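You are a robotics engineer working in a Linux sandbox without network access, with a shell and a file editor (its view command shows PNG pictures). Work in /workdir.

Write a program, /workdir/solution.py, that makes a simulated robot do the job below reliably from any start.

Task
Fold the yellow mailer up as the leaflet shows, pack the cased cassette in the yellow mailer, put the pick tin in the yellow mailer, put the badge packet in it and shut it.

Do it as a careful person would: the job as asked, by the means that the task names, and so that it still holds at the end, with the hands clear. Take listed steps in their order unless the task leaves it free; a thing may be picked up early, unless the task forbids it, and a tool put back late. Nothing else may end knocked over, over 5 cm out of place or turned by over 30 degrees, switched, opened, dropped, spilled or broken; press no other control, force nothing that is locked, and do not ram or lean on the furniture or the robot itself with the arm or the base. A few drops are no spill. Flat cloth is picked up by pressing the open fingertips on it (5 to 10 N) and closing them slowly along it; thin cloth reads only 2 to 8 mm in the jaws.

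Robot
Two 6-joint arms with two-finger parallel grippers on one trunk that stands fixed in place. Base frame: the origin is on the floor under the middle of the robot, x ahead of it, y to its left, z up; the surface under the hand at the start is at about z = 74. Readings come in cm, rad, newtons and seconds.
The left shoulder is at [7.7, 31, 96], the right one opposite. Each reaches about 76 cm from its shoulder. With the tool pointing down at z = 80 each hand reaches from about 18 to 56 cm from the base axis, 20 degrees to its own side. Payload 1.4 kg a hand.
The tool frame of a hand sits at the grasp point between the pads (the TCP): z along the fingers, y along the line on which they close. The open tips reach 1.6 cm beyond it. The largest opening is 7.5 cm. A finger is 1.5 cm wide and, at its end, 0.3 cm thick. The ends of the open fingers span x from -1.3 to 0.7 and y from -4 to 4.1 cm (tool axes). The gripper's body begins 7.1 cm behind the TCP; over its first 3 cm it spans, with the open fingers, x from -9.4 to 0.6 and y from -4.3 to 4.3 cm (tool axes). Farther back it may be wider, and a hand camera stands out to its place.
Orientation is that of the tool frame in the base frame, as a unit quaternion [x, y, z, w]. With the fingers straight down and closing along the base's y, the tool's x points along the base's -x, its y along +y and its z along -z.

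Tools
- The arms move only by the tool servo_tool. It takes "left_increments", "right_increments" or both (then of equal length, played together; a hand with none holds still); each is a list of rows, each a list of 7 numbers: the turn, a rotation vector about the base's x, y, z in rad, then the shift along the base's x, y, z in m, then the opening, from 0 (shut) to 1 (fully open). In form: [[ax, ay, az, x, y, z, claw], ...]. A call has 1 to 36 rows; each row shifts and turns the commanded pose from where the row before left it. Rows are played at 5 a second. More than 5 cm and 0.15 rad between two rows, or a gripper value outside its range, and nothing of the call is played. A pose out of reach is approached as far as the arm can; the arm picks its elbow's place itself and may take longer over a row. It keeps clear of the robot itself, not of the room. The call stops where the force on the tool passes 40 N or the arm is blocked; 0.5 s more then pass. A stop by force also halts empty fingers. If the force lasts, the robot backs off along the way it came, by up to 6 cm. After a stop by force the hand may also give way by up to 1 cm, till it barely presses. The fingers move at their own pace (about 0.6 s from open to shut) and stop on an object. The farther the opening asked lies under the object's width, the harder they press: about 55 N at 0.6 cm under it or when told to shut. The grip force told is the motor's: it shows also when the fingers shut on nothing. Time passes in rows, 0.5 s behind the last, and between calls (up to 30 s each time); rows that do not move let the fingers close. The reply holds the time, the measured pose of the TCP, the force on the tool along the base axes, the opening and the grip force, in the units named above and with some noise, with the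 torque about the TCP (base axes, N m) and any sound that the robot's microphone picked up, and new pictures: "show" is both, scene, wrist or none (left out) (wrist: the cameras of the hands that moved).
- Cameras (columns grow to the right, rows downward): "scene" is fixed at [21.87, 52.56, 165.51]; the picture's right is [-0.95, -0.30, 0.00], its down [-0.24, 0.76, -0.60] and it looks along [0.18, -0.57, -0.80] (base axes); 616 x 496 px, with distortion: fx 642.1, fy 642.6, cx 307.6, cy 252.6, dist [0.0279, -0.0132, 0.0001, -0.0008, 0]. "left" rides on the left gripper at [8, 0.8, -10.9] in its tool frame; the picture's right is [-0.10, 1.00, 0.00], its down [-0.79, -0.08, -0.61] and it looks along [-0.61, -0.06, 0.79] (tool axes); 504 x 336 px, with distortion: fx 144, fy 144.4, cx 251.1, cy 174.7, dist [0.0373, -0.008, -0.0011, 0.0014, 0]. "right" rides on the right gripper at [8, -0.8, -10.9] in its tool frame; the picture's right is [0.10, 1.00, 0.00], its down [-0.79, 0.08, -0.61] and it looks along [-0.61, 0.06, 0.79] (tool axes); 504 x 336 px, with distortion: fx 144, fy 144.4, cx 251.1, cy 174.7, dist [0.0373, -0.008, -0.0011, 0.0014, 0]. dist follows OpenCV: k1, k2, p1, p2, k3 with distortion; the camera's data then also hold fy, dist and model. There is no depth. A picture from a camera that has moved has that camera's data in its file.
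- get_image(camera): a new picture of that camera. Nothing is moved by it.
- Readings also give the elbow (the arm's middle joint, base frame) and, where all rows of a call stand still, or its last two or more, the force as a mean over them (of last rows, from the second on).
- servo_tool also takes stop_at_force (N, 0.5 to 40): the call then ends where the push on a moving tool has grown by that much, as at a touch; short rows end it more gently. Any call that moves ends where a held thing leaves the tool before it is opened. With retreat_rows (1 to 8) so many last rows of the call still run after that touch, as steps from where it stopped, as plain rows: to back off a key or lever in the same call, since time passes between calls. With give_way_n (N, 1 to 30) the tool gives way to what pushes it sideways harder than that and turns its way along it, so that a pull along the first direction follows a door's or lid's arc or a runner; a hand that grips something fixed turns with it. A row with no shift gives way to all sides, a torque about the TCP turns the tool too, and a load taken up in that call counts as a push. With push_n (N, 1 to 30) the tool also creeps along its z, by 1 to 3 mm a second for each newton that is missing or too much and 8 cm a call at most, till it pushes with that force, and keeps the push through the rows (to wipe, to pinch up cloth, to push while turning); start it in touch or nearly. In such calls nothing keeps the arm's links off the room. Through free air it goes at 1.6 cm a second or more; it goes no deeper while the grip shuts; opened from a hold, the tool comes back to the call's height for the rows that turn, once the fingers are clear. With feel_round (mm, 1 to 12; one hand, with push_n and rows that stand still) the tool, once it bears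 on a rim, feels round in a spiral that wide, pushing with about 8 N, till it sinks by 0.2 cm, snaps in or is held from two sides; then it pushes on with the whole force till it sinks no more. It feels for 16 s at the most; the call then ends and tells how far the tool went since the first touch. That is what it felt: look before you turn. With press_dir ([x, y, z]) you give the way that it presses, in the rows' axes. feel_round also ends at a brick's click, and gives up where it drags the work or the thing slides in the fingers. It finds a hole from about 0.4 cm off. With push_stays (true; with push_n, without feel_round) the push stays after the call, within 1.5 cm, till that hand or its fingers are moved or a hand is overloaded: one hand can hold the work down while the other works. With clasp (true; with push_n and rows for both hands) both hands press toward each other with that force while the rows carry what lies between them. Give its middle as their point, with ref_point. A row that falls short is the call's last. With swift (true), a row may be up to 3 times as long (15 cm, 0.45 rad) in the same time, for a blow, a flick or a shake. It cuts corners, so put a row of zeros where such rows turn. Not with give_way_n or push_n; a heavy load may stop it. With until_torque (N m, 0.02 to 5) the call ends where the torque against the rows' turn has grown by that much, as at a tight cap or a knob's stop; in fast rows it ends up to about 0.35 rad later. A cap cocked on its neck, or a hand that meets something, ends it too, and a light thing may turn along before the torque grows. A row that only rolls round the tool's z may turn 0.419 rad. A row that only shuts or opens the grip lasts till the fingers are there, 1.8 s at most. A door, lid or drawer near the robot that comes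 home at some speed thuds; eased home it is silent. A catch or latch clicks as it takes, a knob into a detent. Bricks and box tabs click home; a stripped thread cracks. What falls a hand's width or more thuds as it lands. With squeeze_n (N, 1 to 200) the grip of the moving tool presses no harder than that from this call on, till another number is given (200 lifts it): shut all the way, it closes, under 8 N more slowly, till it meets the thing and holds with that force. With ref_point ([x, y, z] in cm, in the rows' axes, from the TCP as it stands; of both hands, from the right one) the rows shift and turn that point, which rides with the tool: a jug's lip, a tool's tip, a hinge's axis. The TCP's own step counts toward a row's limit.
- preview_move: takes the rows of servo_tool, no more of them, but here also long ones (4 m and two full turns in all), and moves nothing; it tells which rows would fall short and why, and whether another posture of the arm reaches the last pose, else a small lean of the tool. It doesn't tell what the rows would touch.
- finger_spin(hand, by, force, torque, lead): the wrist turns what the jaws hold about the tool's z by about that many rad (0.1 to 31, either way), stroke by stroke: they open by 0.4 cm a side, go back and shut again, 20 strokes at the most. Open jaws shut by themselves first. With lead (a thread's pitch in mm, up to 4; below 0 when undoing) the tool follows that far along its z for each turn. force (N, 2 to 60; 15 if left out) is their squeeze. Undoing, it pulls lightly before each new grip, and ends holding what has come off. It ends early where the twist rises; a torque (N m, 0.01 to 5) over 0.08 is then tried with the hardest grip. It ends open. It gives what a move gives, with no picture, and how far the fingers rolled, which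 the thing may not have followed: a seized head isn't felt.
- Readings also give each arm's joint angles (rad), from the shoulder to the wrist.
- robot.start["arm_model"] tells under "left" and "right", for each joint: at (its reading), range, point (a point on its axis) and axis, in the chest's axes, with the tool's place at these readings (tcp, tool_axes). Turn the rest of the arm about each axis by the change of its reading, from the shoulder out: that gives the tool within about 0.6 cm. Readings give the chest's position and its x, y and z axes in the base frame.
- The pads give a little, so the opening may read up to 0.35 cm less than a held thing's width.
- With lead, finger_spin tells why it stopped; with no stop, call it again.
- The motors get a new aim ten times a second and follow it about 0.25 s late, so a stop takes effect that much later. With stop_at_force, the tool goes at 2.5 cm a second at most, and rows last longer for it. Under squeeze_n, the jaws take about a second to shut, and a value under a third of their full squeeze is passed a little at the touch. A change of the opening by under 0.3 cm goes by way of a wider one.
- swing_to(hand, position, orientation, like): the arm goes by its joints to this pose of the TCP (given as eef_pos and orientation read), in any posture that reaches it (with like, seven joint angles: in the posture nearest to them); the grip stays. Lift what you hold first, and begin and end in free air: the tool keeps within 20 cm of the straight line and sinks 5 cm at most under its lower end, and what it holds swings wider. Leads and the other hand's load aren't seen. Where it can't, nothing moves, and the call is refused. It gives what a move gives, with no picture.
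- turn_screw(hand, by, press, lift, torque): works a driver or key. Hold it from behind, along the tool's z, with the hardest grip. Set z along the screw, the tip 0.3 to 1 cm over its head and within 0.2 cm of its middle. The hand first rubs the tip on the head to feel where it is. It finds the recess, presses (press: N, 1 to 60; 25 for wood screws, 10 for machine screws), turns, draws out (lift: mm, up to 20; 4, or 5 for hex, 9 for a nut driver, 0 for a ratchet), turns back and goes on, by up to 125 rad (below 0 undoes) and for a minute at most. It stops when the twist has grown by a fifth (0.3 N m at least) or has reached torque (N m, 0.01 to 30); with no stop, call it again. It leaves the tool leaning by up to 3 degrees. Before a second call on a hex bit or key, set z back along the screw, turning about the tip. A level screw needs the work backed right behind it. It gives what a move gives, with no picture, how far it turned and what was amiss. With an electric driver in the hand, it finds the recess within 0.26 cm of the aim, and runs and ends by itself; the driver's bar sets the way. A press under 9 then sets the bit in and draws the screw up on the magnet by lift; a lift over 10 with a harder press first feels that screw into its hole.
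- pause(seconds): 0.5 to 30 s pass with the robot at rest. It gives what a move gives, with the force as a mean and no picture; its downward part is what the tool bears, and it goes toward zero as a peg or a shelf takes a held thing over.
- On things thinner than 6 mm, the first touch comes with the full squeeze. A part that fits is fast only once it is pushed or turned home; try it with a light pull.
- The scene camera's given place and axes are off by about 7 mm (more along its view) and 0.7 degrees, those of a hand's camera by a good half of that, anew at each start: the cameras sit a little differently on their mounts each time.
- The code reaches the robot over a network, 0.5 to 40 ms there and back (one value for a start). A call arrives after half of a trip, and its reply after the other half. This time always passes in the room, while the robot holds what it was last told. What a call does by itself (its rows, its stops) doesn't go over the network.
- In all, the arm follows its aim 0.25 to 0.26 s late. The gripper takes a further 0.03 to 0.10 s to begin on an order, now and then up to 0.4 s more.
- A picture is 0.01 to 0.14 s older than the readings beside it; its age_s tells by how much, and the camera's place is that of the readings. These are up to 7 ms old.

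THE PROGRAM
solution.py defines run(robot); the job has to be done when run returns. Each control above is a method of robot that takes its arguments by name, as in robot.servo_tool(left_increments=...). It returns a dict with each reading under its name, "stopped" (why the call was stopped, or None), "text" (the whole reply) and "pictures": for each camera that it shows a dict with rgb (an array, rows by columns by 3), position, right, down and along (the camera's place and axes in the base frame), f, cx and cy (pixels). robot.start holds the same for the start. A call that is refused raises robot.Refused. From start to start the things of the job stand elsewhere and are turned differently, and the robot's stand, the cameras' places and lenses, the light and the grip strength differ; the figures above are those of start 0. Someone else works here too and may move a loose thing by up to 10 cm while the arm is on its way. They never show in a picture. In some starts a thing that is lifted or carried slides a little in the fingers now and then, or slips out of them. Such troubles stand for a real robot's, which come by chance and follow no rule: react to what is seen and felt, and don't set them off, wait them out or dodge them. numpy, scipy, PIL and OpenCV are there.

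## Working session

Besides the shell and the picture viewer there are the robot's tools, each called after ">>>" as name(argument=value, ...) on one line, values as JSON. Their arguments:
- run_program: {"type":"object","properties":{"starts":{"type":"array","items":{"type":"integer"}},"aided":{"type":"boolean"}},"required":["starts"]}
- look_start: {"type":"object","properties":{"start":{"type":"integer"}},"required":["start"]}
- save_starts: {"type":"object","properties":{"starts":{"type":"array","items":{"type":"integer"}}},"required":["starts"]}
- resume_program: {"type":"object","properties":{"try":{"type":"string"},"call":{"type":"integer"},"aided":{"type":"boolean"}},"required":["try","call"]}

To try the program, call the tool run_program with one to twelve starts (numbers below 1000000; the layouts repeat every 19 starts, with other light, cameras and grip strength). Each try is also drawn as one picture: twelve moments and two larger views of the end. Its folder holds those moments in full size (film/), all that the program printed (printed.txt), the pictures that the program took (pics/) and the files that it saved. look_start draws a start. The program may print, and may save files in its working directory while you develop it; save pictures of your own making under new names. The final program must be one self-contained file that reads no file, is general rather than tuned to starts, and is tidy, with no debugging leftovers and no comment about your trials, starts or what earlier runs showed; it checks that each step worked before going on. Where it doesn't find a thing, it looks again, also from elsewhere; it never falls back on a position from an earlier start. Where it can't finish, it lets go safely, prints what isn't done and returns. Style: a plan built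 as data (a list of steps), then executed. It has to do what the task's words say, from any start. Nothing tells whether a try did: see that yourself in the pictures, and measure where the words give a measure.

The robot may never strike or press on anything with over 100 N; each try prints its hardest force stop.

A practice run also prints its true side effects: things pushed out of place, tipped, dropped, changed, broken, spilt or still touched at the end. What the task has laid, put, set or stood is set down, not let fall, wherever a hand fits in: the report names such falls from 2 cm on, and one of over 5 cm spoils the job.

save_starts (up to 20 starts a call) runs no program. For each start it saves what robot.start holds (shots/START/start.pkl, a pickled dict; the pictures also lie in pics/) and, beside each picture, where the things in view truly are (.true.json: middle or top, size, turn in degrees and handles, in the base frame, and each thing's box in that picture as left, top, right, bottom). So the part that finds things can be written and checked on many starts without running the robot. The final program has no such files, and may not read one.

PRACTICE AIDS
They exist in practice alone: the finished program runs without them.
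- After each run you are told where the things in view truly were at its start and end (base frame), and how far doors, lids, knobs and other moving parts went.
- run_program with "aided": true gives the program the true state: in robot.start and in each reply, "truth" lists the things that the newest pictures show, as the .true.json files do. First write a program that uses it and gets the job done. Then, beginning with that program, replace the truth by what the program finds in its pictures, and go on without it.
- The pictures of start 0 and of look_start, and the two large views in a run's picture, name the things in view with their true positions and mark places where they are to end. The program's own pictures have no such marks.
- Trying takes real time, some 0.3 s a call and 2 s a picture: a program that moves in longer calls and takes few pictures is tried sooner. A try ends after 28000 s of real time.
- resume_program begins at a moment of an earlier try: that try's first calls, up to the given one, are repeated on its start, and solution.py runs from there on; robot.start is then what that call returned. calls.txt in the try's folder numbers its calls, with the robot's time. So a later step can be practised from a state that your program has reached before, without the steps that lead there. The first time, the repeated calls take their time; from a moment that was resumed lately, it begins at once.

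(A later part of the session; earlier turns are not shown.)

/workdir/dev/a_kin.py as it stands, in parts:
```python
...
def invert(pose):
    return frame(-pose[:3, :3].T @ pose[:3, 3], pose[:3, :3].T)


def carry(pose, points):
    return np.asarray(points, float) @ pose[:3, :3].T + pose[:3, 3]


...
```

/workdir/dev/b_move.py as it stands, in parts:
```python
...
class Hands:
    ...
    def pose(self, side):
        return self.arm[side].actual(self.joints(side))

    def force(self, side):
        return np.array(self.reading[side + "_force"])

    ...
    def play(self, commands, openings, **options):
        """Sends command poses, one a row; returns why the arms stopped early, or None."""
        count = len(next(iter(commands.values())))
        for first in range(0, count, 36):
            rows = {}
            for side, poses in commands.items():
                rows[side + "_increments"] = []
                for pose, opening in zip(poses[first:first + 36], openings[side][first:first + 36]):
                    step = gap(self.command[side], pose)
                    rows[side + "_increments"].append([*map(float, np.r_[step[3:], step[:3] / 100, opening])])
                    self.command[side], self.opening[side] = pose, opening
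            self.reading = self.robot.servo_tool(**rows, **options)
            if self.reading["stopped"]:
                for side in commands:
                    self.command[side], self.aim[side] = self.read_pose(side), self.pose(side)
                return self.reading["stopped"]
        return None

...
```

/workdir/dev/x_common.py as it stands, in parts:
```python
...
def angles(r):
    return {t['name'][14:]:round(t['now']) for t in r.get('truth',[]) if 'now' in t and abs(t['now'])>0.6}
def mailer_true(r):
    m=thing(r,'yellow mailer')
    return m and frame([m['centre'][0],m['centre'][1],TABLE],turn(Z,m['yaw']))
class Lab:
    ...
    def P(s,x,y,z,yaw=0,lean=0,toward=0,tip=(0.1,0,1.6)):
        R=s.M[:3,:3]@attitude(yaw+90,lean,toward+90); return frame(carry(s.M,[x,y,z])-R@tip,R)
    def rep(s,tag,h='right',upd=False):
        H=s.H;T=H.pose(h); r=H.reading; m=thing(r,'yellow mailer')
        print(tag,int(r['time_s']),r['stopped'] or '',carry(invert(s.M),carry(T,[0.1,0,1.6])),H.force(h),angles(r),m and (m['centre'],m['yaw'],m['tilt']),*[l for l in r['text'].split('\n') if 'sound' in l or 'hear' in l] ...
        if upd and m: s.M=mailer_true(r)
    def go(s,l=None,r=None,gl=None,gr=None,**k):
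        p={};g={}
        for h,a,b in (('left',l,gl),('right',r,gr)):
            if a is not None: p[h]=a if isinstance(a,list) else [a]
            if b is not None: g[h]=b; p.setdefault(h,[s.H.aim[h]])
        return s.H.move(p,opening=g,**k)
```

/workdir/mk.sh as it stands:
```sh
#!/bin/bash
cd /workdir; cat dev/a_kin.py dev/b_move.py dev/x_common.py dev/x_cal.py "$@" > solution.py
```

View /workdir/v/a.png

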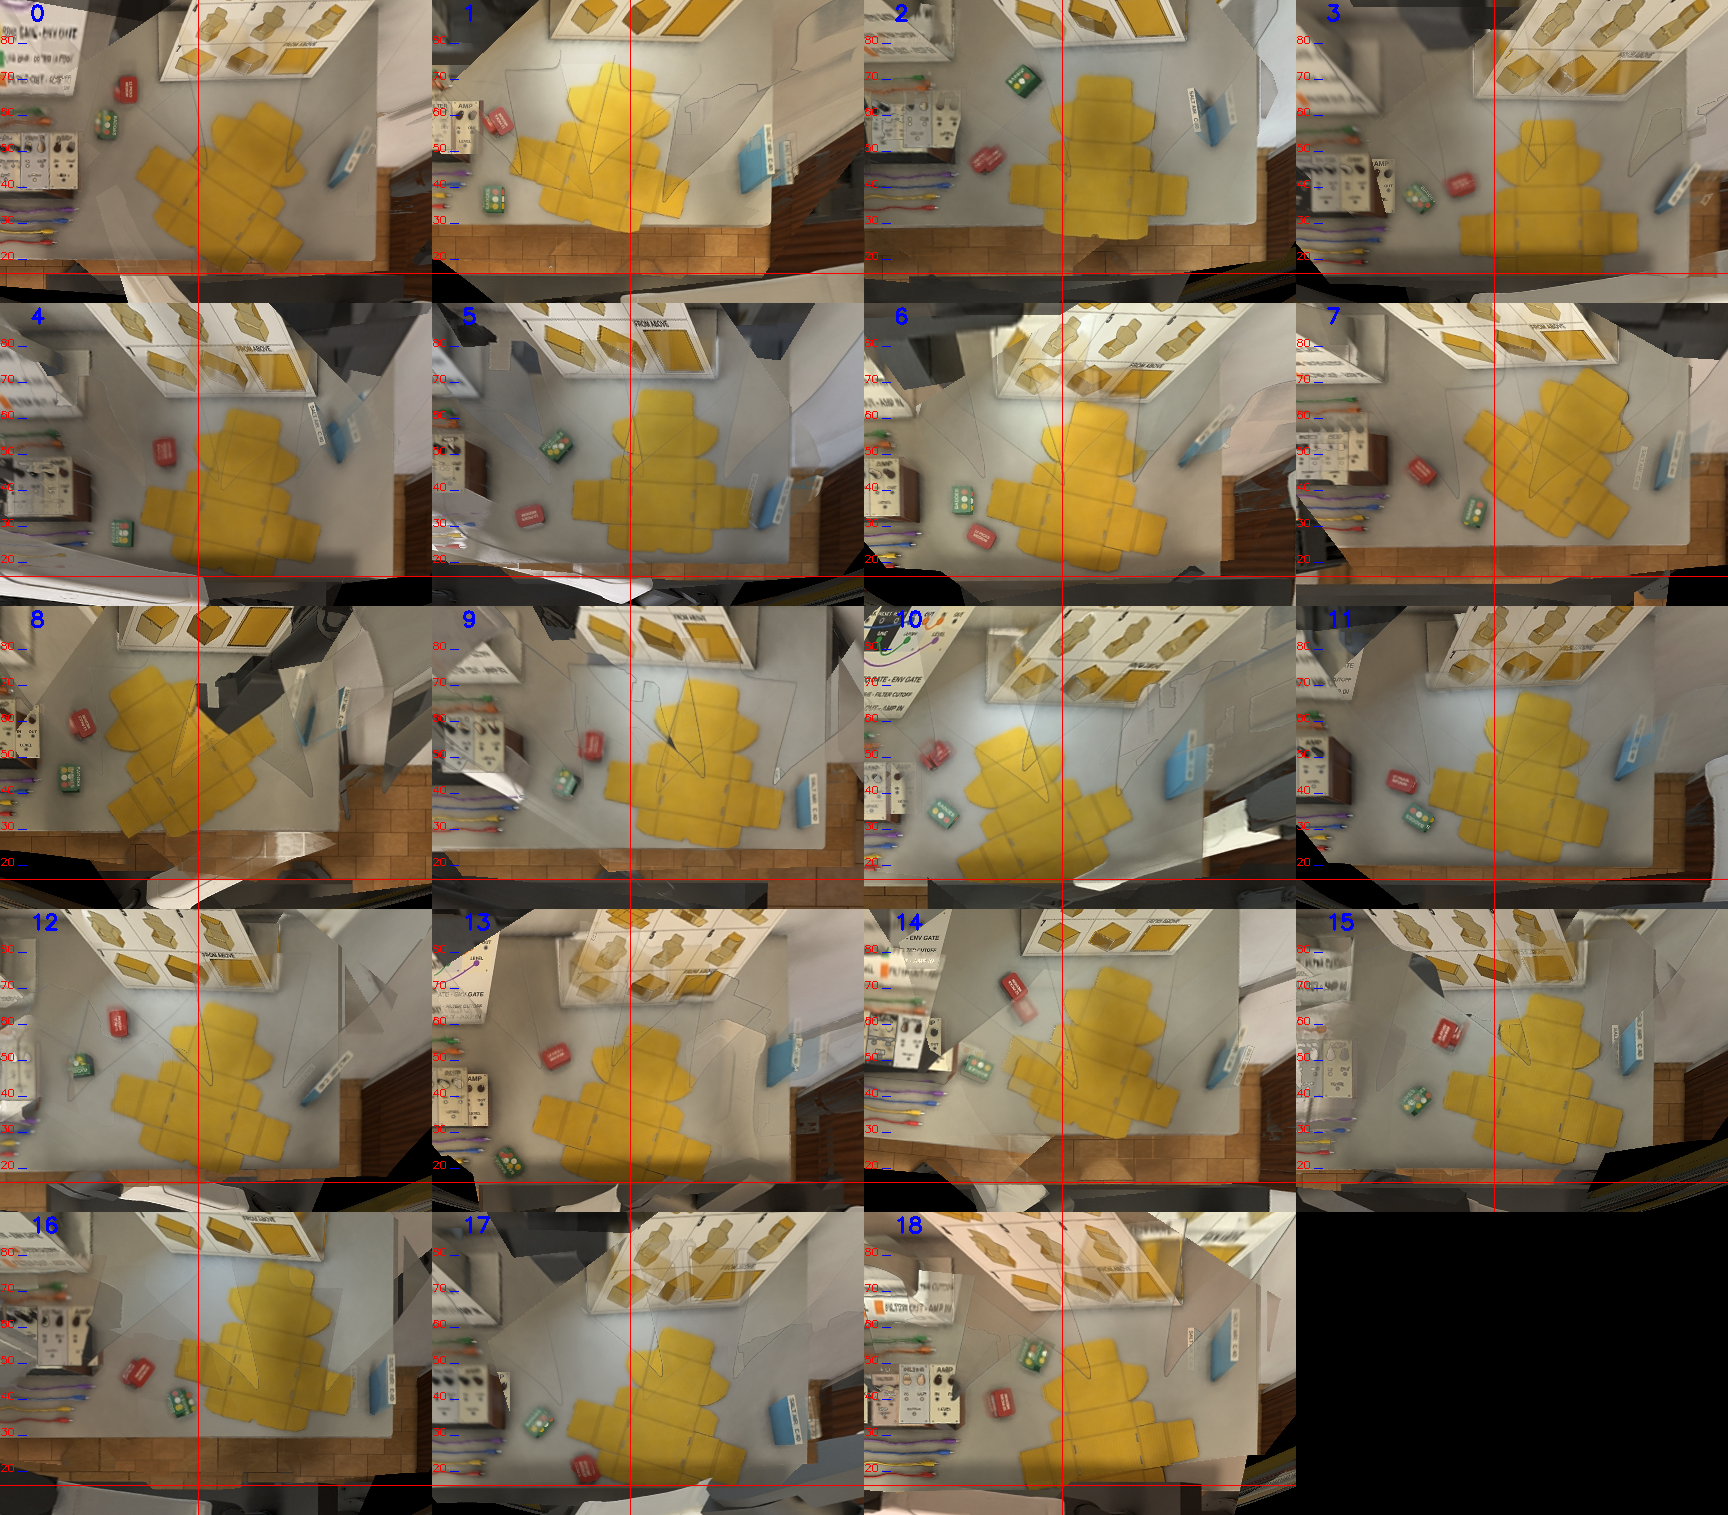

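```bash
cd /workdir; cat > dev/x3.py <<'E'
def run(robot):
    L=Lab(robot,12); P=L.P; go=L.go; rep=L.rep; H=L.H; LOG=[]
    go(P(-16,9.5,8,0,30,-90),P(0,0,8,90,30,90),0,1)
    for z in (1,0,-1,-2,-3):
        go(r=P(0,0,z,90,30,90),step=0.6,rest=2); LOG.append(('right',H.command['right'],H.reading))
    rep('hold','right',True)
    for lean in (20,35,50,60):
        Q=lambda x,z:P(x,9.3,z,0,lean,-90)
        go(l=[Q(-16,2),Q(-15.5,-0.3)],step=1,rest=1);rep(f'lean {lean}','left',upd=True)
        go(l=Q(-13.2,-0.3),step=0.3);rep('in','left')
        go(l=Q(-13.2,0.8),step=0.3);rep('up','left')
        go(l=Q(-13.2,1.6),step=0.3,show='scene');rep('up','left')
        go(l=[Q(-13.2,0),Q(-16,0)],step=1);rep('out','left')
    for z in (-1,-2,-3):
        go(l=Q(-16,z),step=0.6,rest=2); LOG.append(('left',H.command['left'],H.reading))
    pickle.dump(LOG,open('log.pkl','wb'))
E
./mk.sh dev/x3.py
```

```text
(no output)
```

>>> run_program(starts=[12], aided=true)

```text
start 12: the program crashed; ended at 29 s after 16 calls; force stops 1, the hardest at 40 N; side effects: mailer is still touched; picture: runs/008_start12/film.png
truly, at the start (base frame, cm): yellow mailer middle [34.1, -0.6, 74.1], turned -107.0 degrees; cased cassette middle [41.4, -32.4, 77.4], turned -41.0 degrees; yellow mailer inside top [34.5, -0.8, 74.3], turned -107.0 degrees; pick tin middle [59.6, 20.8, 74.8], turned 5.0 degrees; badge packet middle [48.0, 32.3, 74.8], turned 97.0 degrees; yellow mailer right outer wall middle [30.2, -13.1, 74.1], turned to -0.0 degrees (shut 90.0, open 0.0); yellow mailer right wall top middle [29.1, -16.9, 74.1], turned to 0.0 degrees (shut 90.0, open 0.0); yellow mailer right inner wall middle [27.9, -20.6, 74.1], turned to 0.0 degrees (shut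 90.0, open 0.0); yellow mailer right back ear middle [39.6, -14.6, 74.1], turned to 0.0 degrees (shut 90.0, open 0.0); yellow mailer right front ear middle [21.7, -9.0, 74.1], turned to -0.0 degrees (shut 90.0, open 0.0); yellow mailer back wall middle [43.2, -3.5, 74.1], turned to -0.0 degrees (shut 90.0, open 0.0); yellow mailer front wall middle [25.0, 2.2, 74.1], turned to -0.0 degrees (shut 90.0, open 0.0); red plug middle [24.4, 52.1, 74.6], turned 0.0 degrees; yellow plug middle [27.4, 51.8, 74.6], turned 0.0 degrees; blue plug middle [30.4, 47.7, 74.6], turned 0.0 degrees; yellow mailer right lid wing middle [48.9, -16.7, 74.1], turned to 0.0 degrees (shut 90.0, open 0.0)
truly, at the end (base frame, cm): yellow mailer middle [34.1, -1.2, 74.2], turned -109.0 degrees; cased cassette middle [41.4, -32.4, 77.4], turned -41.0 degrees; yellow mailer inside top [34.5, -1.4, 74.3], turned -109.0 degrees; badge packet middle [48.0, 32.3, 74.8], turned 97.0 degrees; yellow mailer left back ear middle [46.8, 6.7, 74.2], turned to -0.0 degrees (shut 90.0, open 0.0); yellow mailer back wall middle [43.2, -4.3, 74.2], turned to -0.0 degrees (shut 90.0, open 0.0); yellow mailer left wall top middle [39.7, 14.8, 74.2], turned to 0.0 degrees (shut 90.0, open 0.0); yellow mailer front wall middle [25.1, 1.9, 74.2], turned to 0.0 degrees (shut 90.0, open 0.0); yellow mailer left inner wall middle [41.0, 18.5, 74.2], turned to -0.0 degrees (shut 90.0, open 0.0); yellow mailer left outer wall middle [38.4, 11.1, 74.2], turned to 0.0 degrees (shut 90.0, open 0.0); yellow mailer left lid wing middle [55.6, 2.9, 74.2], turned to 0.0 degrees (shut 90.0, open 0.0); yellow mailer right outer wall middle [29.9, -13.5, 74.2], turned to 0.0 degrees (shut 90.0, open 0.0); yellow mailer left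 front ear middle [29.0, 12.8, 74.2], turned to 0.0 degrees (shut 90.0, open 0.0); yellow mailer right back ear middle [39.3, -15.3, 74.2], turned to 0.0 degrees (shut 90.0, open 0.0); yellow mailer right front ear middle [21.5, -9.2, 74.2], turned to 0.0 degrees (shut 90.0, open 0.0); yellow mailer right wall top middle [28.6, -17.3, 74.2], turned to 0.0 degrees (shut 90.0, open 0.0)
truly, parts that move: yellow mailer right outer wall turns from 90 (shut) to 0 (open) degrees: -0 at the start, -0 to -0 on the way, 0 at the end; yellow mailer right wall top turns from 90 (shut) to 0 (open) degrees: 0 at the start, 0 to 0 on the way, 0 at the end; yellow mailer right inner wall turns from 90 (shut) to 0 (open) degrees: 0 at the start, 0 to 0 on the way, 0 at the end; yellow mailer right back ear turns from 90 (shut) to 0 (open) degrees: 0 at the start, 0 to 0 on the way, 0 at the end; yellow mailer right front ear turns from 90 (shut) to 0 (open) degrees: -0 at the start, -0 to -0 on the way, 0 at the end; yellow mailer back wall turns from 90 (shut) to 0 (open) degrees: -0 at the start, -0 to -0 on the way, -0 at the end; yellow mailer front wall turns from 90 (shut) to 0 (open) degrees: -0 at the start, -0 to -0 on the way, 0 at the end; yellow mailer right lid wing turns from 90 (shut) to 0 (open) degrees: 0 at the start, 0 to 0 on the way, 0 at the end
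hold 11 stopped in row 4 (right hand): the force on the tool passed its limit at 40 N (the readings are from after the stop); the commanded pose is now the measured one [-1.15  0.61  0.74] [ 2.   0.3 -1. ] {} ([34.6, 0.1, 74.2], -107.0, 0)
lean 20 14  [-15.65   9.62   0.48] [3.5 0.2 4.4] {} ([34.6, 0.1, 74.2], -107.0, 0)
in 16  [-14.41   9.65   0.45] [-0.8  1.   0.4] {} ([34.6, 0.0, 74.2], -107.0, 0)
up 17  [-13.86   9.47   0.53] [ 2.1  0.4 -1.3] {} ([34.4, -0.5, 74.2], -108.0, 0)
up 19  [-13.71   9.16   0.99] [-9.3  3.6  0.9] {} ([34.4, -0.5, 74.2], -108.0, 0)
out 20  [-15.8    9.44   0.47] [-10.    1.2   2.3] {} ([34.4, -0.5, 74.2], -108.0, 0)
lean 35 22  [-15.73   9.58   0.49] [-2.1  0.3  2.7] {} ([34.4, -0.5, 74.2], -108.0, 0)
in 25  [-13.88   9.73   0.5 ] [2.1 1.4 2. ] {} ([34.2, -1.0, 74.2], -109.0, 0)
up 26  [-13.68   9.56   0.56] [ 3.8  0.2 -0.4] {} ([34.2, -1.2, 74.2], -109.0, 0)
up 27  [-13.51   9.35   1.19] [ 4.4 -0.1 -2.4] {} ([34.1, -1.2, 74.2], -109.0, 0)
out 29  [-15.58   9.47   0.47] [-0.7 -0.5  1.3] {} ([34.1, -1.2, 74.2], -109.0, 0)
Traceback (most recent call last):
  File "solution.py", line 278, in run
    go(l=[Q(-16,2),Q(-15.5,-0.3)],step=1,rest=1);rep(f'lean {lean}','left',upd=True)
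    ~~^^^^^^^^^^^^^^^^^^^^^^^^^^^^^^^^^^^^^^^^^^
  File "solution.py", line 268, in go
    return s.H.move(p,opening=g,**k)
           ~~~~~~~~^^^^^^^^^^^^^^^^^
  File "solution.py", line 235, in move
    raise Trouble(f"the {side} hand cannot reach {pose[:3, 3].round()} {self.arm[side].solve(pose)}")
<run_path>.Trouble: the left hand cannot reach [49. 13. 77.] (array([ 0.12,  1.48,  0.48,  1.42,  0.69, -0.3 ]), np.float64(-0.02221457659031434))
```

```bash
cd /workdir; cat > dev/x3.py <<'E'
def run(robot):
    L=Lab(robot,12); P=L.P; go=L.go; rep=L.rep; H=L.H; LOG=[]
    go(P(-16,-9.5,8,0,30,-90),P(0,0,8,90,30,90),0,1)
    for z in (1,0.5,0,-0.5):
        go(r=P(0,0,z,90,30,90),step=0.6,rest=2); LOG.append(('right',H.command['right'],H.reading)); rep(z)
    go(r=[H.aim['right']],rest=3,push_n=12,push_stays=True,press_dir=[0,0,-1]); print(H.reading['text'][-300:])
    rep('hold','right',True)
    for lean in (20,35,50,60):
        Q=lambda x,z:P(x,-9.3,z,0,lean,-90)
        go(l=[Q(-16,2),Q(-15.5,0.1)],step=1,rest=1);rep(f'lean {lean}','left',upd=True)
        go(l=Q(-13.2,0.1),step=0.3);rep('in','left')
        go(l=Q(-13.2,1.2),step=0.3);rep('up','left')
        go(l=Q(-13.2,2.2),step=0.3,show='scene');rep('up','left')
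        go(l=[Q(-13.2,0.8),Q(-16,0.8)],step=1);rep('out','left')
    rep('hold')
    for z in (0,-0.5,-1,-1.5):
        go(l=P(-17,-9,z,0,20,-90),step=0.6,rest=2); LOG.append(('left',H.command['left'],H.reading));rep(z,'left')
    pickle.dump(LOG,open('log.pkl','wb'))
E
./mk.sh dev/x3.py
```

```text
(no output)
```

>>> run_program(starts=[12], aided=true)

```text
start 12: the program ran to its end; ended at 49 s after 30 calls; force stops 0; side effects: mailer is still touched; picture: runs/009_start12/film.png
truly, at the start (base frame, cm): yellow mailer middle [34.1, -0.6, 74.1], turned -107.0 degrees; cased cassette middle [41.4, -32.4, 77.4], turned -41.0 degrees; yellow mailer inside top [34.5, -0.8, 74.3], turned -107.0 degrees; pick tin middle [59.6, 20.8, 74.8], turned 5.0 degrees; badge packet middle [48.0, 32.3, 74.8], turned 97.0 degrees; yellow mailer right outer wall middle [30.2, -13.1, 74.1], turned to -0.0 degrees (shut 90.0, open 0.0); yellow mailer right wall top middle [29.1, -16.9, 74.1], turned to 0.0 degrees (shut 90.0, open 0.0); yellow mailer right inner wall middle [27.9, -20.6, 74.1], turned to 0.0 degrees (shut 90.0, open 0.0); yellow mailer right back ear middle [39.6, -14.6, 74.1], turned to 0.0 degrees (shut 90.0, open 0.0); yellow mailer right front ear middle [21.7, -9.0, 74.1], turned to -0.0 degrees (shut 90.0, open 0.0); yellow mailer back wall middle [43.2, -3.5, 74.1], turned to -0.0 degrees (shut 90.0, open 0.0); yellow mailer front wall middle [25.0, 2.2, 74.1], turned to -0.0 degrees (shut 90.0, open 0.0); red plug middle [24.4, 52.1, 74.6], turned 0.0 degrees; yellow plug middle [27.4, 51.8, 74.6], turned 0.0 degrees; blue plug middle [30.4, 47.7, 74.6], turned 0.0 degrees; yellow mailer right lid wing middle [48.9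, -16.7, 74.1], turned to 0.0 degrees (shut 90.0, open 0.0)
truly, at the end (base frame, cm): yellow mailer middle [34.4, -0.3, 74.1], turned -107.0 degrees; cased cassette middle [41.4, -32.4, 77.4], turned -41.0 degrees; yellow mailer inside top [34.8, -0.4, 74.3], turned -107.0 degrees; pick tin middle [59.6, 20.8, 74.8], turned 5.0 degrees; badge packet middle [48.0, 32.3, 74.8], turned 97.0 degrees; yellow mailer left front ear middle [28.8, 13.6, 74.2], turned to 0.6 degrees (shut 90.0, open 0.0); yellow mailer left wall top middle [39.4, 16.0, 74.2], turned to -0.0 degrees (shut 90.0, open 0.0); yellow mailer back wall middle [43.6, -3.1, 74.1], turned to 0.0 degrees (shut 90.0, open 0.0); yellow mailer left outer wall middle [38.2, 12.2, 74.1], turned to 0.0 degrees (shut 90.0, open 0.0); yellow mailer left inner wall middle [40.5, 19.7, 74.2], turned to -0.0 degrees (shut 90.0, open 0.0); yellow mailer front wall middle [25.3, 2.5, 74.2], turned to 0.0 degrees (shut 90.0, open 0.0); yellow mailer right outer wall middle [30.6, -12.7, 74.2], turned to 0.0 degrees (shut 90.0, open 0.0); yellow mailer right back ear middle [40.0, -14.2, 74.2], turned to 0.0 degrees (shut 90.0, open 0.0); yellow mailer right front ear middle [22.0, -8.6, 74.2], turned to 0.0 degrees (shut 90.0, open 0.0); yellow mailer left back ear middle [46.8, 8.1, 74.2], turned to 0.0 degrees (shut 90.0, open 0.0); yellow mailer right wall top middle [29.4, -16.5, 74.2], turned to -0.0 degrees (shut 90.0, open 0.0)
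truly, parts that move: yellow mailer right outer wall turns from 90 (shut) to 0 (open) degrees: -0 at the start, -0 to -0 on the way, 0 at the end; yellow mailer right wall top turns from 90 (shut) to 0 (open) degrees: 0 at the start, 0 to 0 on the way, -0 at the end; yellow mailer right inner wall turns from 90 (shut) to 0 (open) degrees: 0 at the start, 0 to 0 on the way, 0 at the end; yellow mailer right back ear turns from 90 (shut) to 0 (open) degrees: 0 at the start, 0 to 0 on the way, 0 at the end; yellow mailer right front ear turns from 90 (shut) to 0 (open) degrees: -0 at the start, -0 to -0 on the way, 0 at the end; yellow mailer back wall turns from 90 (shut) to 0 (open) degrees: -0 at the start, -0 to -0 on the way, 0 at the end; yellow mailer front wall turns from 90 (shut) to 0 (open) degrees: -0 at the start, -0 to -0 on the way, 0 at the end; yellow mailer right lid wing turns from 90 (shut) to 0 (open) degrees: 0 at the start, 0 to 0 on the way, 0 at the end
of: [2.618, -1.571]
chest position: [-0.02, -0.02, 96.0]
chest axes: [[1.0, 0.0, 0.0002], [0.0, 1.0, 0.0001], [-0.0002, -0.0001, 1.0]]
hold 10  [-0.28  0.15  0.42] [-3.2 -4.2 11.9] {} ([34.2, -0.5, 74.1], -107.0, 0)
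lean 20 13  [-15.53  -9.22   0.34] [0.6 0.3 3.2] {} ([34.2, -0.5, 74.1], -107.0, 0)
in 15  [-14.58  -9.19   0.32] [2.6 6.6 5.6] {} ([34.3, -0.4, 74.1], -107.0, 0)
up 16  [-14.61  -9.17   0.69] [ 3.2  4.2 -1.5] {'left front ear': 1} ([34.3, -0.4, 74.1], -107.0, 0)
up 18  [-13.5   -9.44   1.9 ] [ 0.4  0.4 -1.5] {} ([34.3, -0.4, 74.1], -107.0, 0)
out 19  [-16.2   -9.33   0.73] [-0.7 -0.6  0.9] {} ([34.3, -0.4, 74.1], -107.0, 0)
lean 35 21  [-15.55  -9.19   0.4 ] [0.  2.2 2.3] {} ([34.3, -0.4, 74.1], -107.0, 0)
in 23  [-14.49  -8.97   0.42] [0.9 8.  2.6] {} ([34.3, -0.4, 74.1], -107.0, 0)
up 24  [-14.51  -8.93   0.65] [ 3.1  5.2 -3.3] {'left front ear': 1} ([34.3, -0.4, 74.1], -107.0, 0)
up 26  [-13.42  -9.44   1.87] [ 1.2  0.7 -2.9] {'left front ear': 1} ([34.3, -0.4, 74.1], -107.0, 0)
out 27  [-15.99  -9.4    0.9 ] [-4.5 -0.9  1.7] {'left front ear': 1} ([34.3, -0.4, 74.1], -107.0, 0)
lean 50 29  [-15.6   -9.32   0.43] [-1.5 -0.3  3.1] {'left front ear': 1} ([34.3, -0.3, 74.1], -107.0, 0)
in 31  [-14.51  -8.96   0.41] [3.6 8.8 4.9] {'left front ear': 1} ([34.3, -0.3, 74.1], -107.0, 0)
up 32  [-14.47  -8.98   0.6 ] [ 4.7  5.9 -1.8] {'left front ear': 2} ([34.3, -0.3, 74.1], -107.0, 0)
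up 34  [-14.4   -9.02   1.44] [ 4.5  3.8 -3.2] {'left front ear': 11} ([34.3, -0.3, 74.1], -107.0, 0)
out 35  [-16.18  -9.5    0.71] [-3.4 -1.7  2. ] {'left front ear': 1} ([34.3, -0.3, 74.1], -107.0, 0)
lean 60 37  [-15.59  -9.39   0.44] [0.3 0.2 1.3] {'left front ear': 1} ([34.3, -0.3, 74.1], -107.0, 0)
in 39  [-14.48  -9.27   0.44] [ 2.8 11.7  4.1] {} ([34.4, -0.3, 74.1], -107.0, 0)
up 40  [-14.47  -9.25   0.6 ] [ 2.9  8.1 -0.7] {'left front ear': 2} ([34.4, -0.3, 74.1], -107.0, 0)
up 41  [-14.41  -9.23   1.31] [ 2.6  7.6 -1.8] {'left front ear': 9} ([34.4, -0.3, 74.1], -107.0, 0)
out 43  [-16.    -9.47   0.87] [-3.4 -1.9  2.8] {} ([34.4, -0.3, 74.1], -107.0, 0)
hold 43  [-0.24  0.21  0.42] [-4.8 -5.5 15. ] {} ([34.4, -0.3, 74.1], -107.0, 0)
0 45  [-16.43  -9.24   0.36] [ 0.7 -0.5  0.5] {} ([34.4, -0.3, 74.1], -107.0, 0)
-0.5 46  [-16.41  -9.19   0.35] [0.7 0.6 3.7] {} ([34.4, -0.3, 74.1], -107.0, 0)
-1 48  [-16.4   -9.24   0.3 ] [-1.2  1.4  7.4] {} ([34.4, -0.3, 74.1], -107.0, 0)
-1.5 49  [-16.4   -9.23   0.24] [-2.   1.3 11.8] {} ([34.4, -0.3, 74.1], -107.0, 0)
```

```bash
cd /workdir; head -24 runs/009*/printed.txt
```

```text
1 6  [-0.1   0.18  1.27] [1. 0. 1.] {} ([34.1, -0.6, 74.1], -107.0, 0)
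0.5 7  [-0.03  0.1   0.75] [ 1.1  0.9 -0.3] {} ([34.1, -0.6, 74.1], -107.0, 0)
0 8  [-0.14  0.16  0.57] [-0.8  0.1  4.2] {} ([34.1, -0.6, 74.1], -107.0, 0)
-0.5 9  [-0.12  0.15  0.55] [-1.4 -1.5  7.5] {} ([34.1, -0.6, 74.1], -107.0, 0)
grasp_force: 0.0
right_joint angles: [0.75, 0.559, 0.0, 2.114, -0.044, 1.286, -0.49]
right_elbow: [17.6, -19.09, 118.45]
right joints allow a turn about the tool's z of: [2.618, -1.571]
chest position: [-0.02, -0.02, 96.0]
chest axes: [[1.0, 0.0, 0.0002], [0.0, 1.0, 0.0001], [-0.0002, -0.0001, 1.0]]
hold 10  [-0.28  0.15  0.42] [-3.2 -4.2 11.9] {} ([34.2, -0.5, 74.1], -107.0, 0)
lean 20 13  [-15.53  -9.22   0.34] [0.6 0.3 3.2] {} ([34.2, -0.5, 74.1], -107.0, 0)
in 15  [-14.58  -9.19   0.32] [2.6 6.6 5.6] {} ([34.3, -0.4, 74.1], -107.0, 0)
up 16  [-14.61  -9.17   0.69] [ 3.2  4.2 -1.5] {'left front ear': 1} ([34.3, -0.4, 74.1], -107.0, 0)
up 18  [-13.5   -9.44   1.9 ] [ 0.4  0.4 -1.5] {} ([34.3, -0.4, 74.1], -107.0, 0)
out 19  [-16.2   -9.33   0.73] [-0.7 -0.6  0.9] {} ([34.3, -0.4, 74.1], -107.0, 0)
lean 35 21  [-15.55  -9.19   0.4 ] [0.  2.2 2.3] {} ([34.3, -0.4, 74.1], -107.0, 0)
in 23  [-14.49  -8.97   0.42] [0.9 8.  2.6] {} ([34.3, -0.4, 74.1], -107.0, 0)
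up 24  [-14.51  -8.93   0.65] [ 3.1  5.2 -3.3] {'left front ear': 1} ([34.3, -0.4, 74.1], -107.0, 0)
up 26  [-13.42  -9.44   1.87] [ 1.2  0.7 -2.9] {'left front ear': 1} ([34.3, -0.4, 74.1], -107.0, 0)
out 27  [-15.99  -9.4    0.9 ] [-4.5 -0.9  1.7] {'left front ear': 1} ([34.3, -0.4, 74.1], -107.0, 0)
lean 50 29  [-15.6   -9.32   0.43] [-1.5 -0.3  3.1] {'left front ear': 1} ([34.3, -0.3, 74.1], -107.0, 0)
in 31  [-14.51  -8.96   0.41] [3.6 8.8 4.9] {'left front ear': 1} ([34.3, -0.3, 74.1], -107.0, 0)
up 32  [-14.47  -8.98   0.6 ] [ 4.7  5.9 -1.8] {'left front ear': 2} ([34.3, -0.3, 74.1], -107.0, 0)
```

```bash
cd /workdir; cat > dev/x3.py <<'E'
def run(robot):
    L=Lab(robot,12); P=L.P; go=L.go; rep=L.rep; H=L.H
    go(P(-16,-9.5,8,0,30,-90),P(2,0,8,90,30,90),1,1)
    go(r=P(2,0,0.2,90,30,90))
    go(r=[H.aim['right']],rest=3,push_n=12,push_stays=True,press_dir=[0,0,-1])
    L.M=mailer_true(H.reading)
    def say(tip):
        p=carry(invert(L.M),carry(H.pose('left'),tip)); f=L.M[:3,:3].T@H.force('left')
        return f"({p[0]:.2f},{p[2]:.2f} F{f[0]:.0f},{f[2]:.0f} a{angles(H.reading).get('left front ear',0)})"
    V=[(0,l,1,(0.1,3.9,1.6)) for l in (15,30,45,60,72)]+[(0,0,0,(0.1,0,1.6)),(0,10,0,(0.1,0,1.6))]+[(-90,l,0,(0.1,0,1.6)) for l in (20,45)]+[(70,l,0,(0.7,0,1.6)) for l in (0,15,35)]
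    for yaw,lean,g,tip in V:
        Q=lambda x,z:P(x,-9.3,z,yaw,lean,-90,tip)
        out=f'{yaw} {lean} {g}:'
        try:
            go(l=[Q(-16.5,4),Q(-16,0.1)],gl=g,step=2,rest=1);L.M=mailer_true(H.reading);out+=say(tip)
            for x,z in ((-13.0,0.1),(-13,1.2),(-13,2.2)):
                go(l=Q(x,z),step=0.4);out+=say(tip)
            go(l=[Q(-13.2,0.8),Q(-16,0.8),Q(-17,4)],step=1.5)
        except Trouble as e: out+='unreach'; H.aim['left']=H.pose('left')
        print(out)
E
./mk.sh dev/x3.py
```

```text
(no output)
```

>>> run_program(starts=[12], aided=true)

```text
start 12: the program ran to its end; ended at 107 s after 63 calls; force stops 0; side effects: mailer is still touched; picture: runs/010_start12/film.png
truly, at the start (base frame, cm): yellow mailer middle [34.1, -0.6, 74.1], turned -107.0 degrees; cased cassette middle [41.4, -32.4, 77.4], turned -41.0 degrees; yellow mailer inside top [34.5, -0.8, 74.3], turned -107.0 degrees; pick tin middle [59.6, 20.8, 74.8], turned 5.0 degrees; badge packet middle [48.0, 32.3, 74.8], turned 97.0 degrees; yellow mailer right outer wall middle [30.2, -13.1, 74.1], turned to -0.0 degrees (shut 90.0, open 0.0); yellow mailer right wall top middle [29.1, -16.9, 74.1], turned to 0.0 degrees (shut 90.0, open 0.0); yellow mailer right inner wall middle [27.9, -20.6, 74.1], turned to 0.0 degrees (shut 90.0, open 0.0); yellow mailer right back ear middle [39.6, -14.6, 74.1], turned to 0.0 degrees (shut 90.0, open 0.0); yellow mailer right front ear middle [21.7, -9.0, 74.1], turned to -0.0 degrees (shut 90.0, open 0.0); yellow mailer back wall middle [43.2, -3.5, 74.1], turned to -0.0 degrees (shut 90.0, open 0.0); yellow mailer front wall middle [25.0, 2.2, 74.1], turned to -0.0 degrees (shut 90.0,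 open 0.0); red plug middle [24.4, 52.1, 74.6], turned 0.0 degrees; yellow plug middle [27.4, 51.8, 74.6], turned 0.0 degrees; blue plug middle [30.4, 47.7, 74.6], turned 0.0 degrees; yellow mailer right lid wing middle [48.9, -16.7, 74.1], turned to 0.0 degrees (shut 90.0, open 0.0)
truly, at the end (base frame, cm): yellow mailer middle [34.4, -0.3, 74.1], turned -107.0 degrees; cased cassette middle [41.4, -32.4, 77.4], turned -41.0 degrees; yellow mailer inside top [34.8, -0.4, 74.3], turned -107.0 degrees; pick tin middle [59.6, 20.8, 74.8], turned 5.0 degrees; badge packet middle [48.0, 32.3, 74.8], turned 97.0 degrees; yellow mailer left front ear middle [28.7, 13.6, 74.2], turned to 0.0 degrees (shut 90.0, open 0.0); yellow mailer back wall middle [43.6, -3.0, 74.1], turned to 0.0 degrees (shut 90.0, open 0.0); yellow mailer left wall top middle [39.3, 16.0, 74.2], turned to -0.0 degrees (shut 90.0, open 0.0); yellow mailer left inner wall middle [40.4, 19.7, 74.2], turned to 0.0 degrees (shut 90.0, open 0.0); yellow mailer front wall middle [25.3, 2.5, 74.2], turned to 0.0 degrees (shut 90.0, open 0.0); yellow mailer right outer wall middle [30.7, -12.7, 74.2], turned to 0.0 degrees (shut 90.0, open 0.0); yellow mailer left outer wall middle [38.1, 12.2, 74.1], turned to 0.0 degrees (shut 90.0, open 0.0); yellow mailer right back ear middle [40.1, -14.1, 74.2], turned to 0.0 degrees (shut 90.0, open 0.0); yellow mailer right front ear middle [22.0, -8.7, 74.2], turned to 0.0 degrees (shut 90.0, open 0.0); yellow mailer right wall top middle [29.5, -16.5, 74.2], turned to -0.0 degrees (shut 90.0, open 0.0); yellow mailer left back ear middle [46.8, 8.2, 74.1], turned to 0.0 degrees (shut 90.0, open 0.0)
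truly, parts that move: yellow mailer right outer wall turns from 90 (shut) to 0 (open) degrees: -0 at the start, -0 to -0 on the way, 0 at the end; yellow mailer right wall top turns from 90 (shut) to 0 (open) degrees: 0 at the start, 0 to 0 on the way, -0 at the end; yellow mailer right inner wall turns from 90 (shut) to 0 (open) degrees: 0 at the start, 0 to 0 on the way, 0 at the end; yellow mailer right back ear turns from 90 (shut) to 0 (open) degrees: 0 at the start, 0 to 0 on the way, 0 at the end; yellow mailer right front ear turns from 90 (shut) to 0 (open) degrees: -0 at the start, -0 to -0 on the way, 0 at the end; yellow mailer back wall turns from 90 (shut) to 0 (open) degrees: -0 at the start, -0 to -0 on the way, 0 at the end; yellow mailer front wall turns from 90 (shut) to 0 (open) degrees: -0 at the start, -0 to -0 on the way, 0 at the end; yellow mailer right lid wing turns from 90 (shut) to 0 (open) degrees: 0 at the start, 0 to 0 on the way, 0 at the end
0 15 1:(-16.03,0.33 F-0,3 a0)(-14.52,0.32 F-6,4 a0)(-14.53,0.83 F-3,-1 a5)(-13.47,1.95 F-1,-2 a0)
0 30 1:(-16.06,0.35 F-3,1 a0)(-14.66,0.31 F-7,6 a0)(-13.59,0.94 F-0,-1 a1)(-13.32,1.87 F-1,-1 a1)
0 45 1:(-16.27,0.38 F-1,2 a1)(-14.48,0.38 F-9,3 a1)(-14.52,0.60 F-5,-2 a2)(-13.18,1.84 F2,1 a0)
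0 60 1:(-16.05,0.41 F0,1 a0)(-14.45,0.36 F-8,7 a0)(-14.49,0.46 F-7,-1 a1)(-14.50,1.17 F-5,-1 a8)
0 72 1:(-15.94,0.62 F-1,4 a0)(-14.34,0.53 F-11,4 a0)(-14.33,0.66 F-9,-1 a0)(-14.23,1.38 F-9,-4 a8)
0 0 0:(-15.87,0.47 F-0,0 a0)(-14.43,0.35 F-3,1 a0)(-14.38,1.01 F-2,-3 a6)(-13.28,2.08 F0,-2 a0)
0 10 0:(-16.03,0.39 F-0,1 a0)(-14.40,0.32 F-5,2 a0)(-13.55,1.06 F-1,-3 a1)(-13.18,2.01 F-1,-1 a1)
-90 20 0:(-15.94,0.44 F-1,4 a1)(-15.01,0.45 F-7,2 a1)(-13.37,1.16 F-1,-1 a1)(-13.18,2.16 F-0,-0 a1)
-90 45 0:(-16.00,0.61 F-2,5 a1)(-14.25,0.62 F-9,8 a0)(-13.45,1.18 F-1,-2 a0)(-13.09,2.20 F-1,-1 a0)
70 0 0:(-15.68,0.43 F-0,1 a0)(-14.10,0.28 F-4,2 a0)(-14.08,0.98 F-4,-0 a7)(-13.06,2.10 F-1,-0 a0)
70 15 0:(-15.83,0.65 F-0,4 a0)(-13.91,0.60 F-8,7 a0)(-13.08,1.15 F-1,-1 a0)(-12.98,2.19 F0,-1 a0)
70 35 0:(-15.85,1.09 F-2,5 a0)(-13.74,1.04 F-14,13 a0)(-13.36,1.29 F-3,-1 a0)(-12.81,2.16 F-1,-2 a0)
```

```bash
cd /workdir; cat > dev/x3.py <<'E'
def run(robot):
    L=Lab(robot,12); P=L.P; go=L.go; rep=L.rep; H=L.H
    go(P(-16,-9.5,8,0,30,-90),P(4,0,8,90,30,90),0,1)
    go(r=P(4,0,0.2,90,30,90))
    go(r=[H.aim['right']],rest=3,push_n=12,push_stays=True,press_dir=[0,0,-1])
    L.M=mailer_true(H.reading)
    def say(h='left',tip=(0.1,0,1.6)):
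        p=carry(invert(L.M),carry(H.pose(h),tip)); f=L.M[:3,:3].T@H.force(h)
        return f"({p[0]:.1f},{p[1]:.1f},{p[2]:.1f} F{f[0]:.0f},{f[1]:.0f},{f[2]:.0f} {list(angles(H.reading).values())})"
    Q=lambda x,z:P(x,-9.3,z+0.3,0,55,-90)
    A=lambda a,r:Q(-9-r*np.cos(np.radians(a)),r*np.sin(np.radians(a)))
    go(l=[Q(-16.5,3),Q(-15.5,-0.2)],step=2,rest=1)
    go(l=A(-2,4.3),step=0.4);print(say())
    for a in (15,30,45,60):
        go(l=A(a,4.3),step=0.4);print(a,say())
    for top in (60,90,110,130,150):
        go(l=[A(a,4.3) for a in range(60,top+1,10)],step=0.8,show='both' if top==130 else None);o=say()
        go(l=[A(a,4.3) for a in range(top,59,-20)]+[Q(-15,4),Q(-16,2)],step=1.5);o+=say()
        H.reading=robot.pause(seconds=5);print(top,o,say())
        go(l=A(15,4.3),step=1.5)
    H.reading=robot.pause(seconds=30);print(say())
E
sed -i 's/self.reading = self.robot.servo_tool(\*\*rows, \*\*options)/self.reading = self.robot.servo_tool(**rows, **{k: v for k, v in options.items() if v is not None})/' dev/b_move.py
./mk.sh dev/x3.py
```

```text
(no output)
```

>>> run_program(starts=[12], aided=true)

```text
start 12: the program ran to its end; ended at 99 s after 30 calls; force stops 0; side effects: mailer is still touched; picture: runs/011_start12/film.png
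truly, at the start (base frame, cm): yellow mailer middle [34.1, -0.6, 74.1], turned -107.0 degrees; cased cassette middle [41.4, -32.4, 77.4], turned -41.0 degrees; yellow mailer inside top [34.5, -0.8, 74.3], turned -107.0 degrees; pick tin middle [59.6, 20.8, 74.8], turned 5.0 degrees; badge packet middle [48.0, 32.3, 74.8], turned 97.0 degrees; yellow mailer right outer wall middle [30.2, -13.1, 74.1], turned to -0.0 degrees (shut 90.0, open 0.0); yellow mailer right wall top middle [29.1, -16.9, 74.1], turned to 0.0 degrees (shut 90.0, open 0.0); yellow mailer right inner wall middle [27.9, -20.6, 74.1], turned to 0.0 degrees (shut 90.0, open 0.0); yellow mailer right back ear middle [39.6, -14.6, 74.1], turned to 0.0 degrees (shut 90.0, open 0.0); yellow mailer right front ear middle [21.7, -9.0, 74.1], turned to -0.0 degrees (shut 90.0, open 0.0); yellow mailer back wall middle [43.2, -3.5, 74.1], turned to -0.0 degrees (shut 90.0, open 0.0); yellow mailer front wall middle [25.0, 2.2, 74.1], turned to -0.0 degrees (shut 90.0, open 0.0); red plug middle [24.4, 52.1, 74.6], turned 0.0 degrees; yellow plug middle [27.4, 51.8, 74.6], turned 0.0 degrees; blue plug middle [30.4, 47.7, 74.6], turned 0.0 degrees; yellow mailer right lid wing middle [48.9, -16.7, 74.1], turned to 0.0 degrees (shut 90.0, open 0.0)
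truly, at the end (base frame, cm): yellow mailer middle [34.3, -0.5, 74.1], turned -106.0 degrees; cased cassette middle [41.4, -32.4, 77.4], turned -41.0 degrees; yellow mailer inside top [34.7, -0.6, 74.3], turned -106.0 degrees; pick tin middle [59.6, 20.8, 74.8], turned 5.0 degrees; badge packet middle [48.0, 32.3, 74.8], turned 97.0 degrees; yellow mailer left front ear middle [28.0, 11.4, 76.7], turned to 76.4 degrees (shut 90.0, open 0.0); yellow mailer right outer wall middle [30.6, -13.0, 74.2], turned to 0.0 degrees (shut 90.0, open 0.0); yellow mailer left outer wall middle [38.0, 12.0, 74.2], turned to 0.0 degrees (shut 90.0, open 0.0); yellow mailer left wall top middle [39.1, 15.8, 74.2], turned to -0.0 degrees (shut 90.0, open 0.0); yellow mailer back wall middle [43.5, -3.2, 74.1], turned to 0.0 degrees (shut 90.0, open 0.0); yellow mailer front wall middle [25.2, 2.2, 74.1], turned to 0.0 degrees (shut 90.0, open 0.0); yellow mailer left inner wall middle [40.2, 19.5, 74.2], turned to -0.0 degrees (shut 90.0, open 0.0); yellow mailer right back ear middle [40.1, -14.3, 74.2], turned to 0.0 degrees (shut 90.0, open 0.0); yellow mailer right front ear middle [22.0, -9.0, 74.2], turned to 0.0 degrees (shut 90.0, open 0.0); yellow mailer right wall top middle [29.5, -16.8, 74.2], turned to -0.0 degrees (shut 90.0, open 0.0); yellow mailer right inner wall middle [28.4, -20.6, 74.2], turned to -0.0 degrees (shut 90.0, open 0.0)
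truly, parts that move: yellow mailer right outer wall turns from 90 (shut) to 0 (open) degrees: -0 at the start, -0 to 0.1 on the way, 0 at the end; yellow mailer right wall top turns from 90 (shut) to 0 (open) degrees: 0 at the start, 0 to 0 on the way, -0 at the end; yellow mailer right inner wall turns from 90 (shut) to 0 (open) degrees: 0 at the start, 0 to 0 on the way, -0 at the end; yellow mailer right back ear turns from 90 (shut) to 0 (open) degrees: 0 at the start, 0 to 0 on the way, 0 at the end; yellow mailer right front ear turns from 90 (shut) to 0 (open) degrees: -0 at the start, -0 to 0.1 on the way, 0 at the end; yellow mailer back wall turns from 90 (shut) to 0 (open) degrees: -0 at the start, -0 to -0 on the way, 0 at the end; yellow mailer front wall turns from 90 (shut) to 0 (open) degrees: -0 at the start, -0 to 0.2 on the way, 0 at the end; yellow mailer right lid wing turns from 90 (shut) to 0 (open) degrees: 0 at the start, 0 to 0 on the way, 0 at the end
(-14.5,-8.9,0.4 F-12,2,3 [])
15 (-14.5,-9.0,0.7 F-7,1,-1 [2])
30 (-14.4,-9.0,1.5 F-8,1,-1 [10])
45 (-14.0,-9.0,2.4 F-11,-0,1 [20])
60 (-13.3,-9.1,3.5 F-13,0,3 [34])
60 (-13.3,-9.1,3.6 F-12,-0,5 [35])(-16.1,-9.5,2.2 F4,-4,3 [13]) (-16.2,-9.4,2.3 F1,-1,1 [13])
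90 (-8.9,-9.2,5.2 F-1,0,2 [92])(-16.0,-9.3,2.4 F2,-2,1 [45]) (-16.0,-9.3,2.4 F2,-2,1 [45])
110 (-7.9,-9.2,4.0 F-3,4,-2 [108])(-15.9,-9.3,2.4 F4,-4,2 [53]) (-15.9,-9.2,2.2 F-1,1,-1 [53])
130 (-6.7,-9.2,3.5 F-2,0,1 [128])(-15.9,-9.2,2.3 F1,-1,1 [64]) (-15.9,-9.2,2.3 F1,-1,0 [64])
150 (-5.6,-9.0,2.5 F-2,2,2 [150])(-15.9,-9.2,2.3 F1,-0,1 [76]) (-15.9,-9.2,2.3 F1,-1,1 [76])
(-13.3,-9.3,1.2 F-0,2,-1 [76])
```

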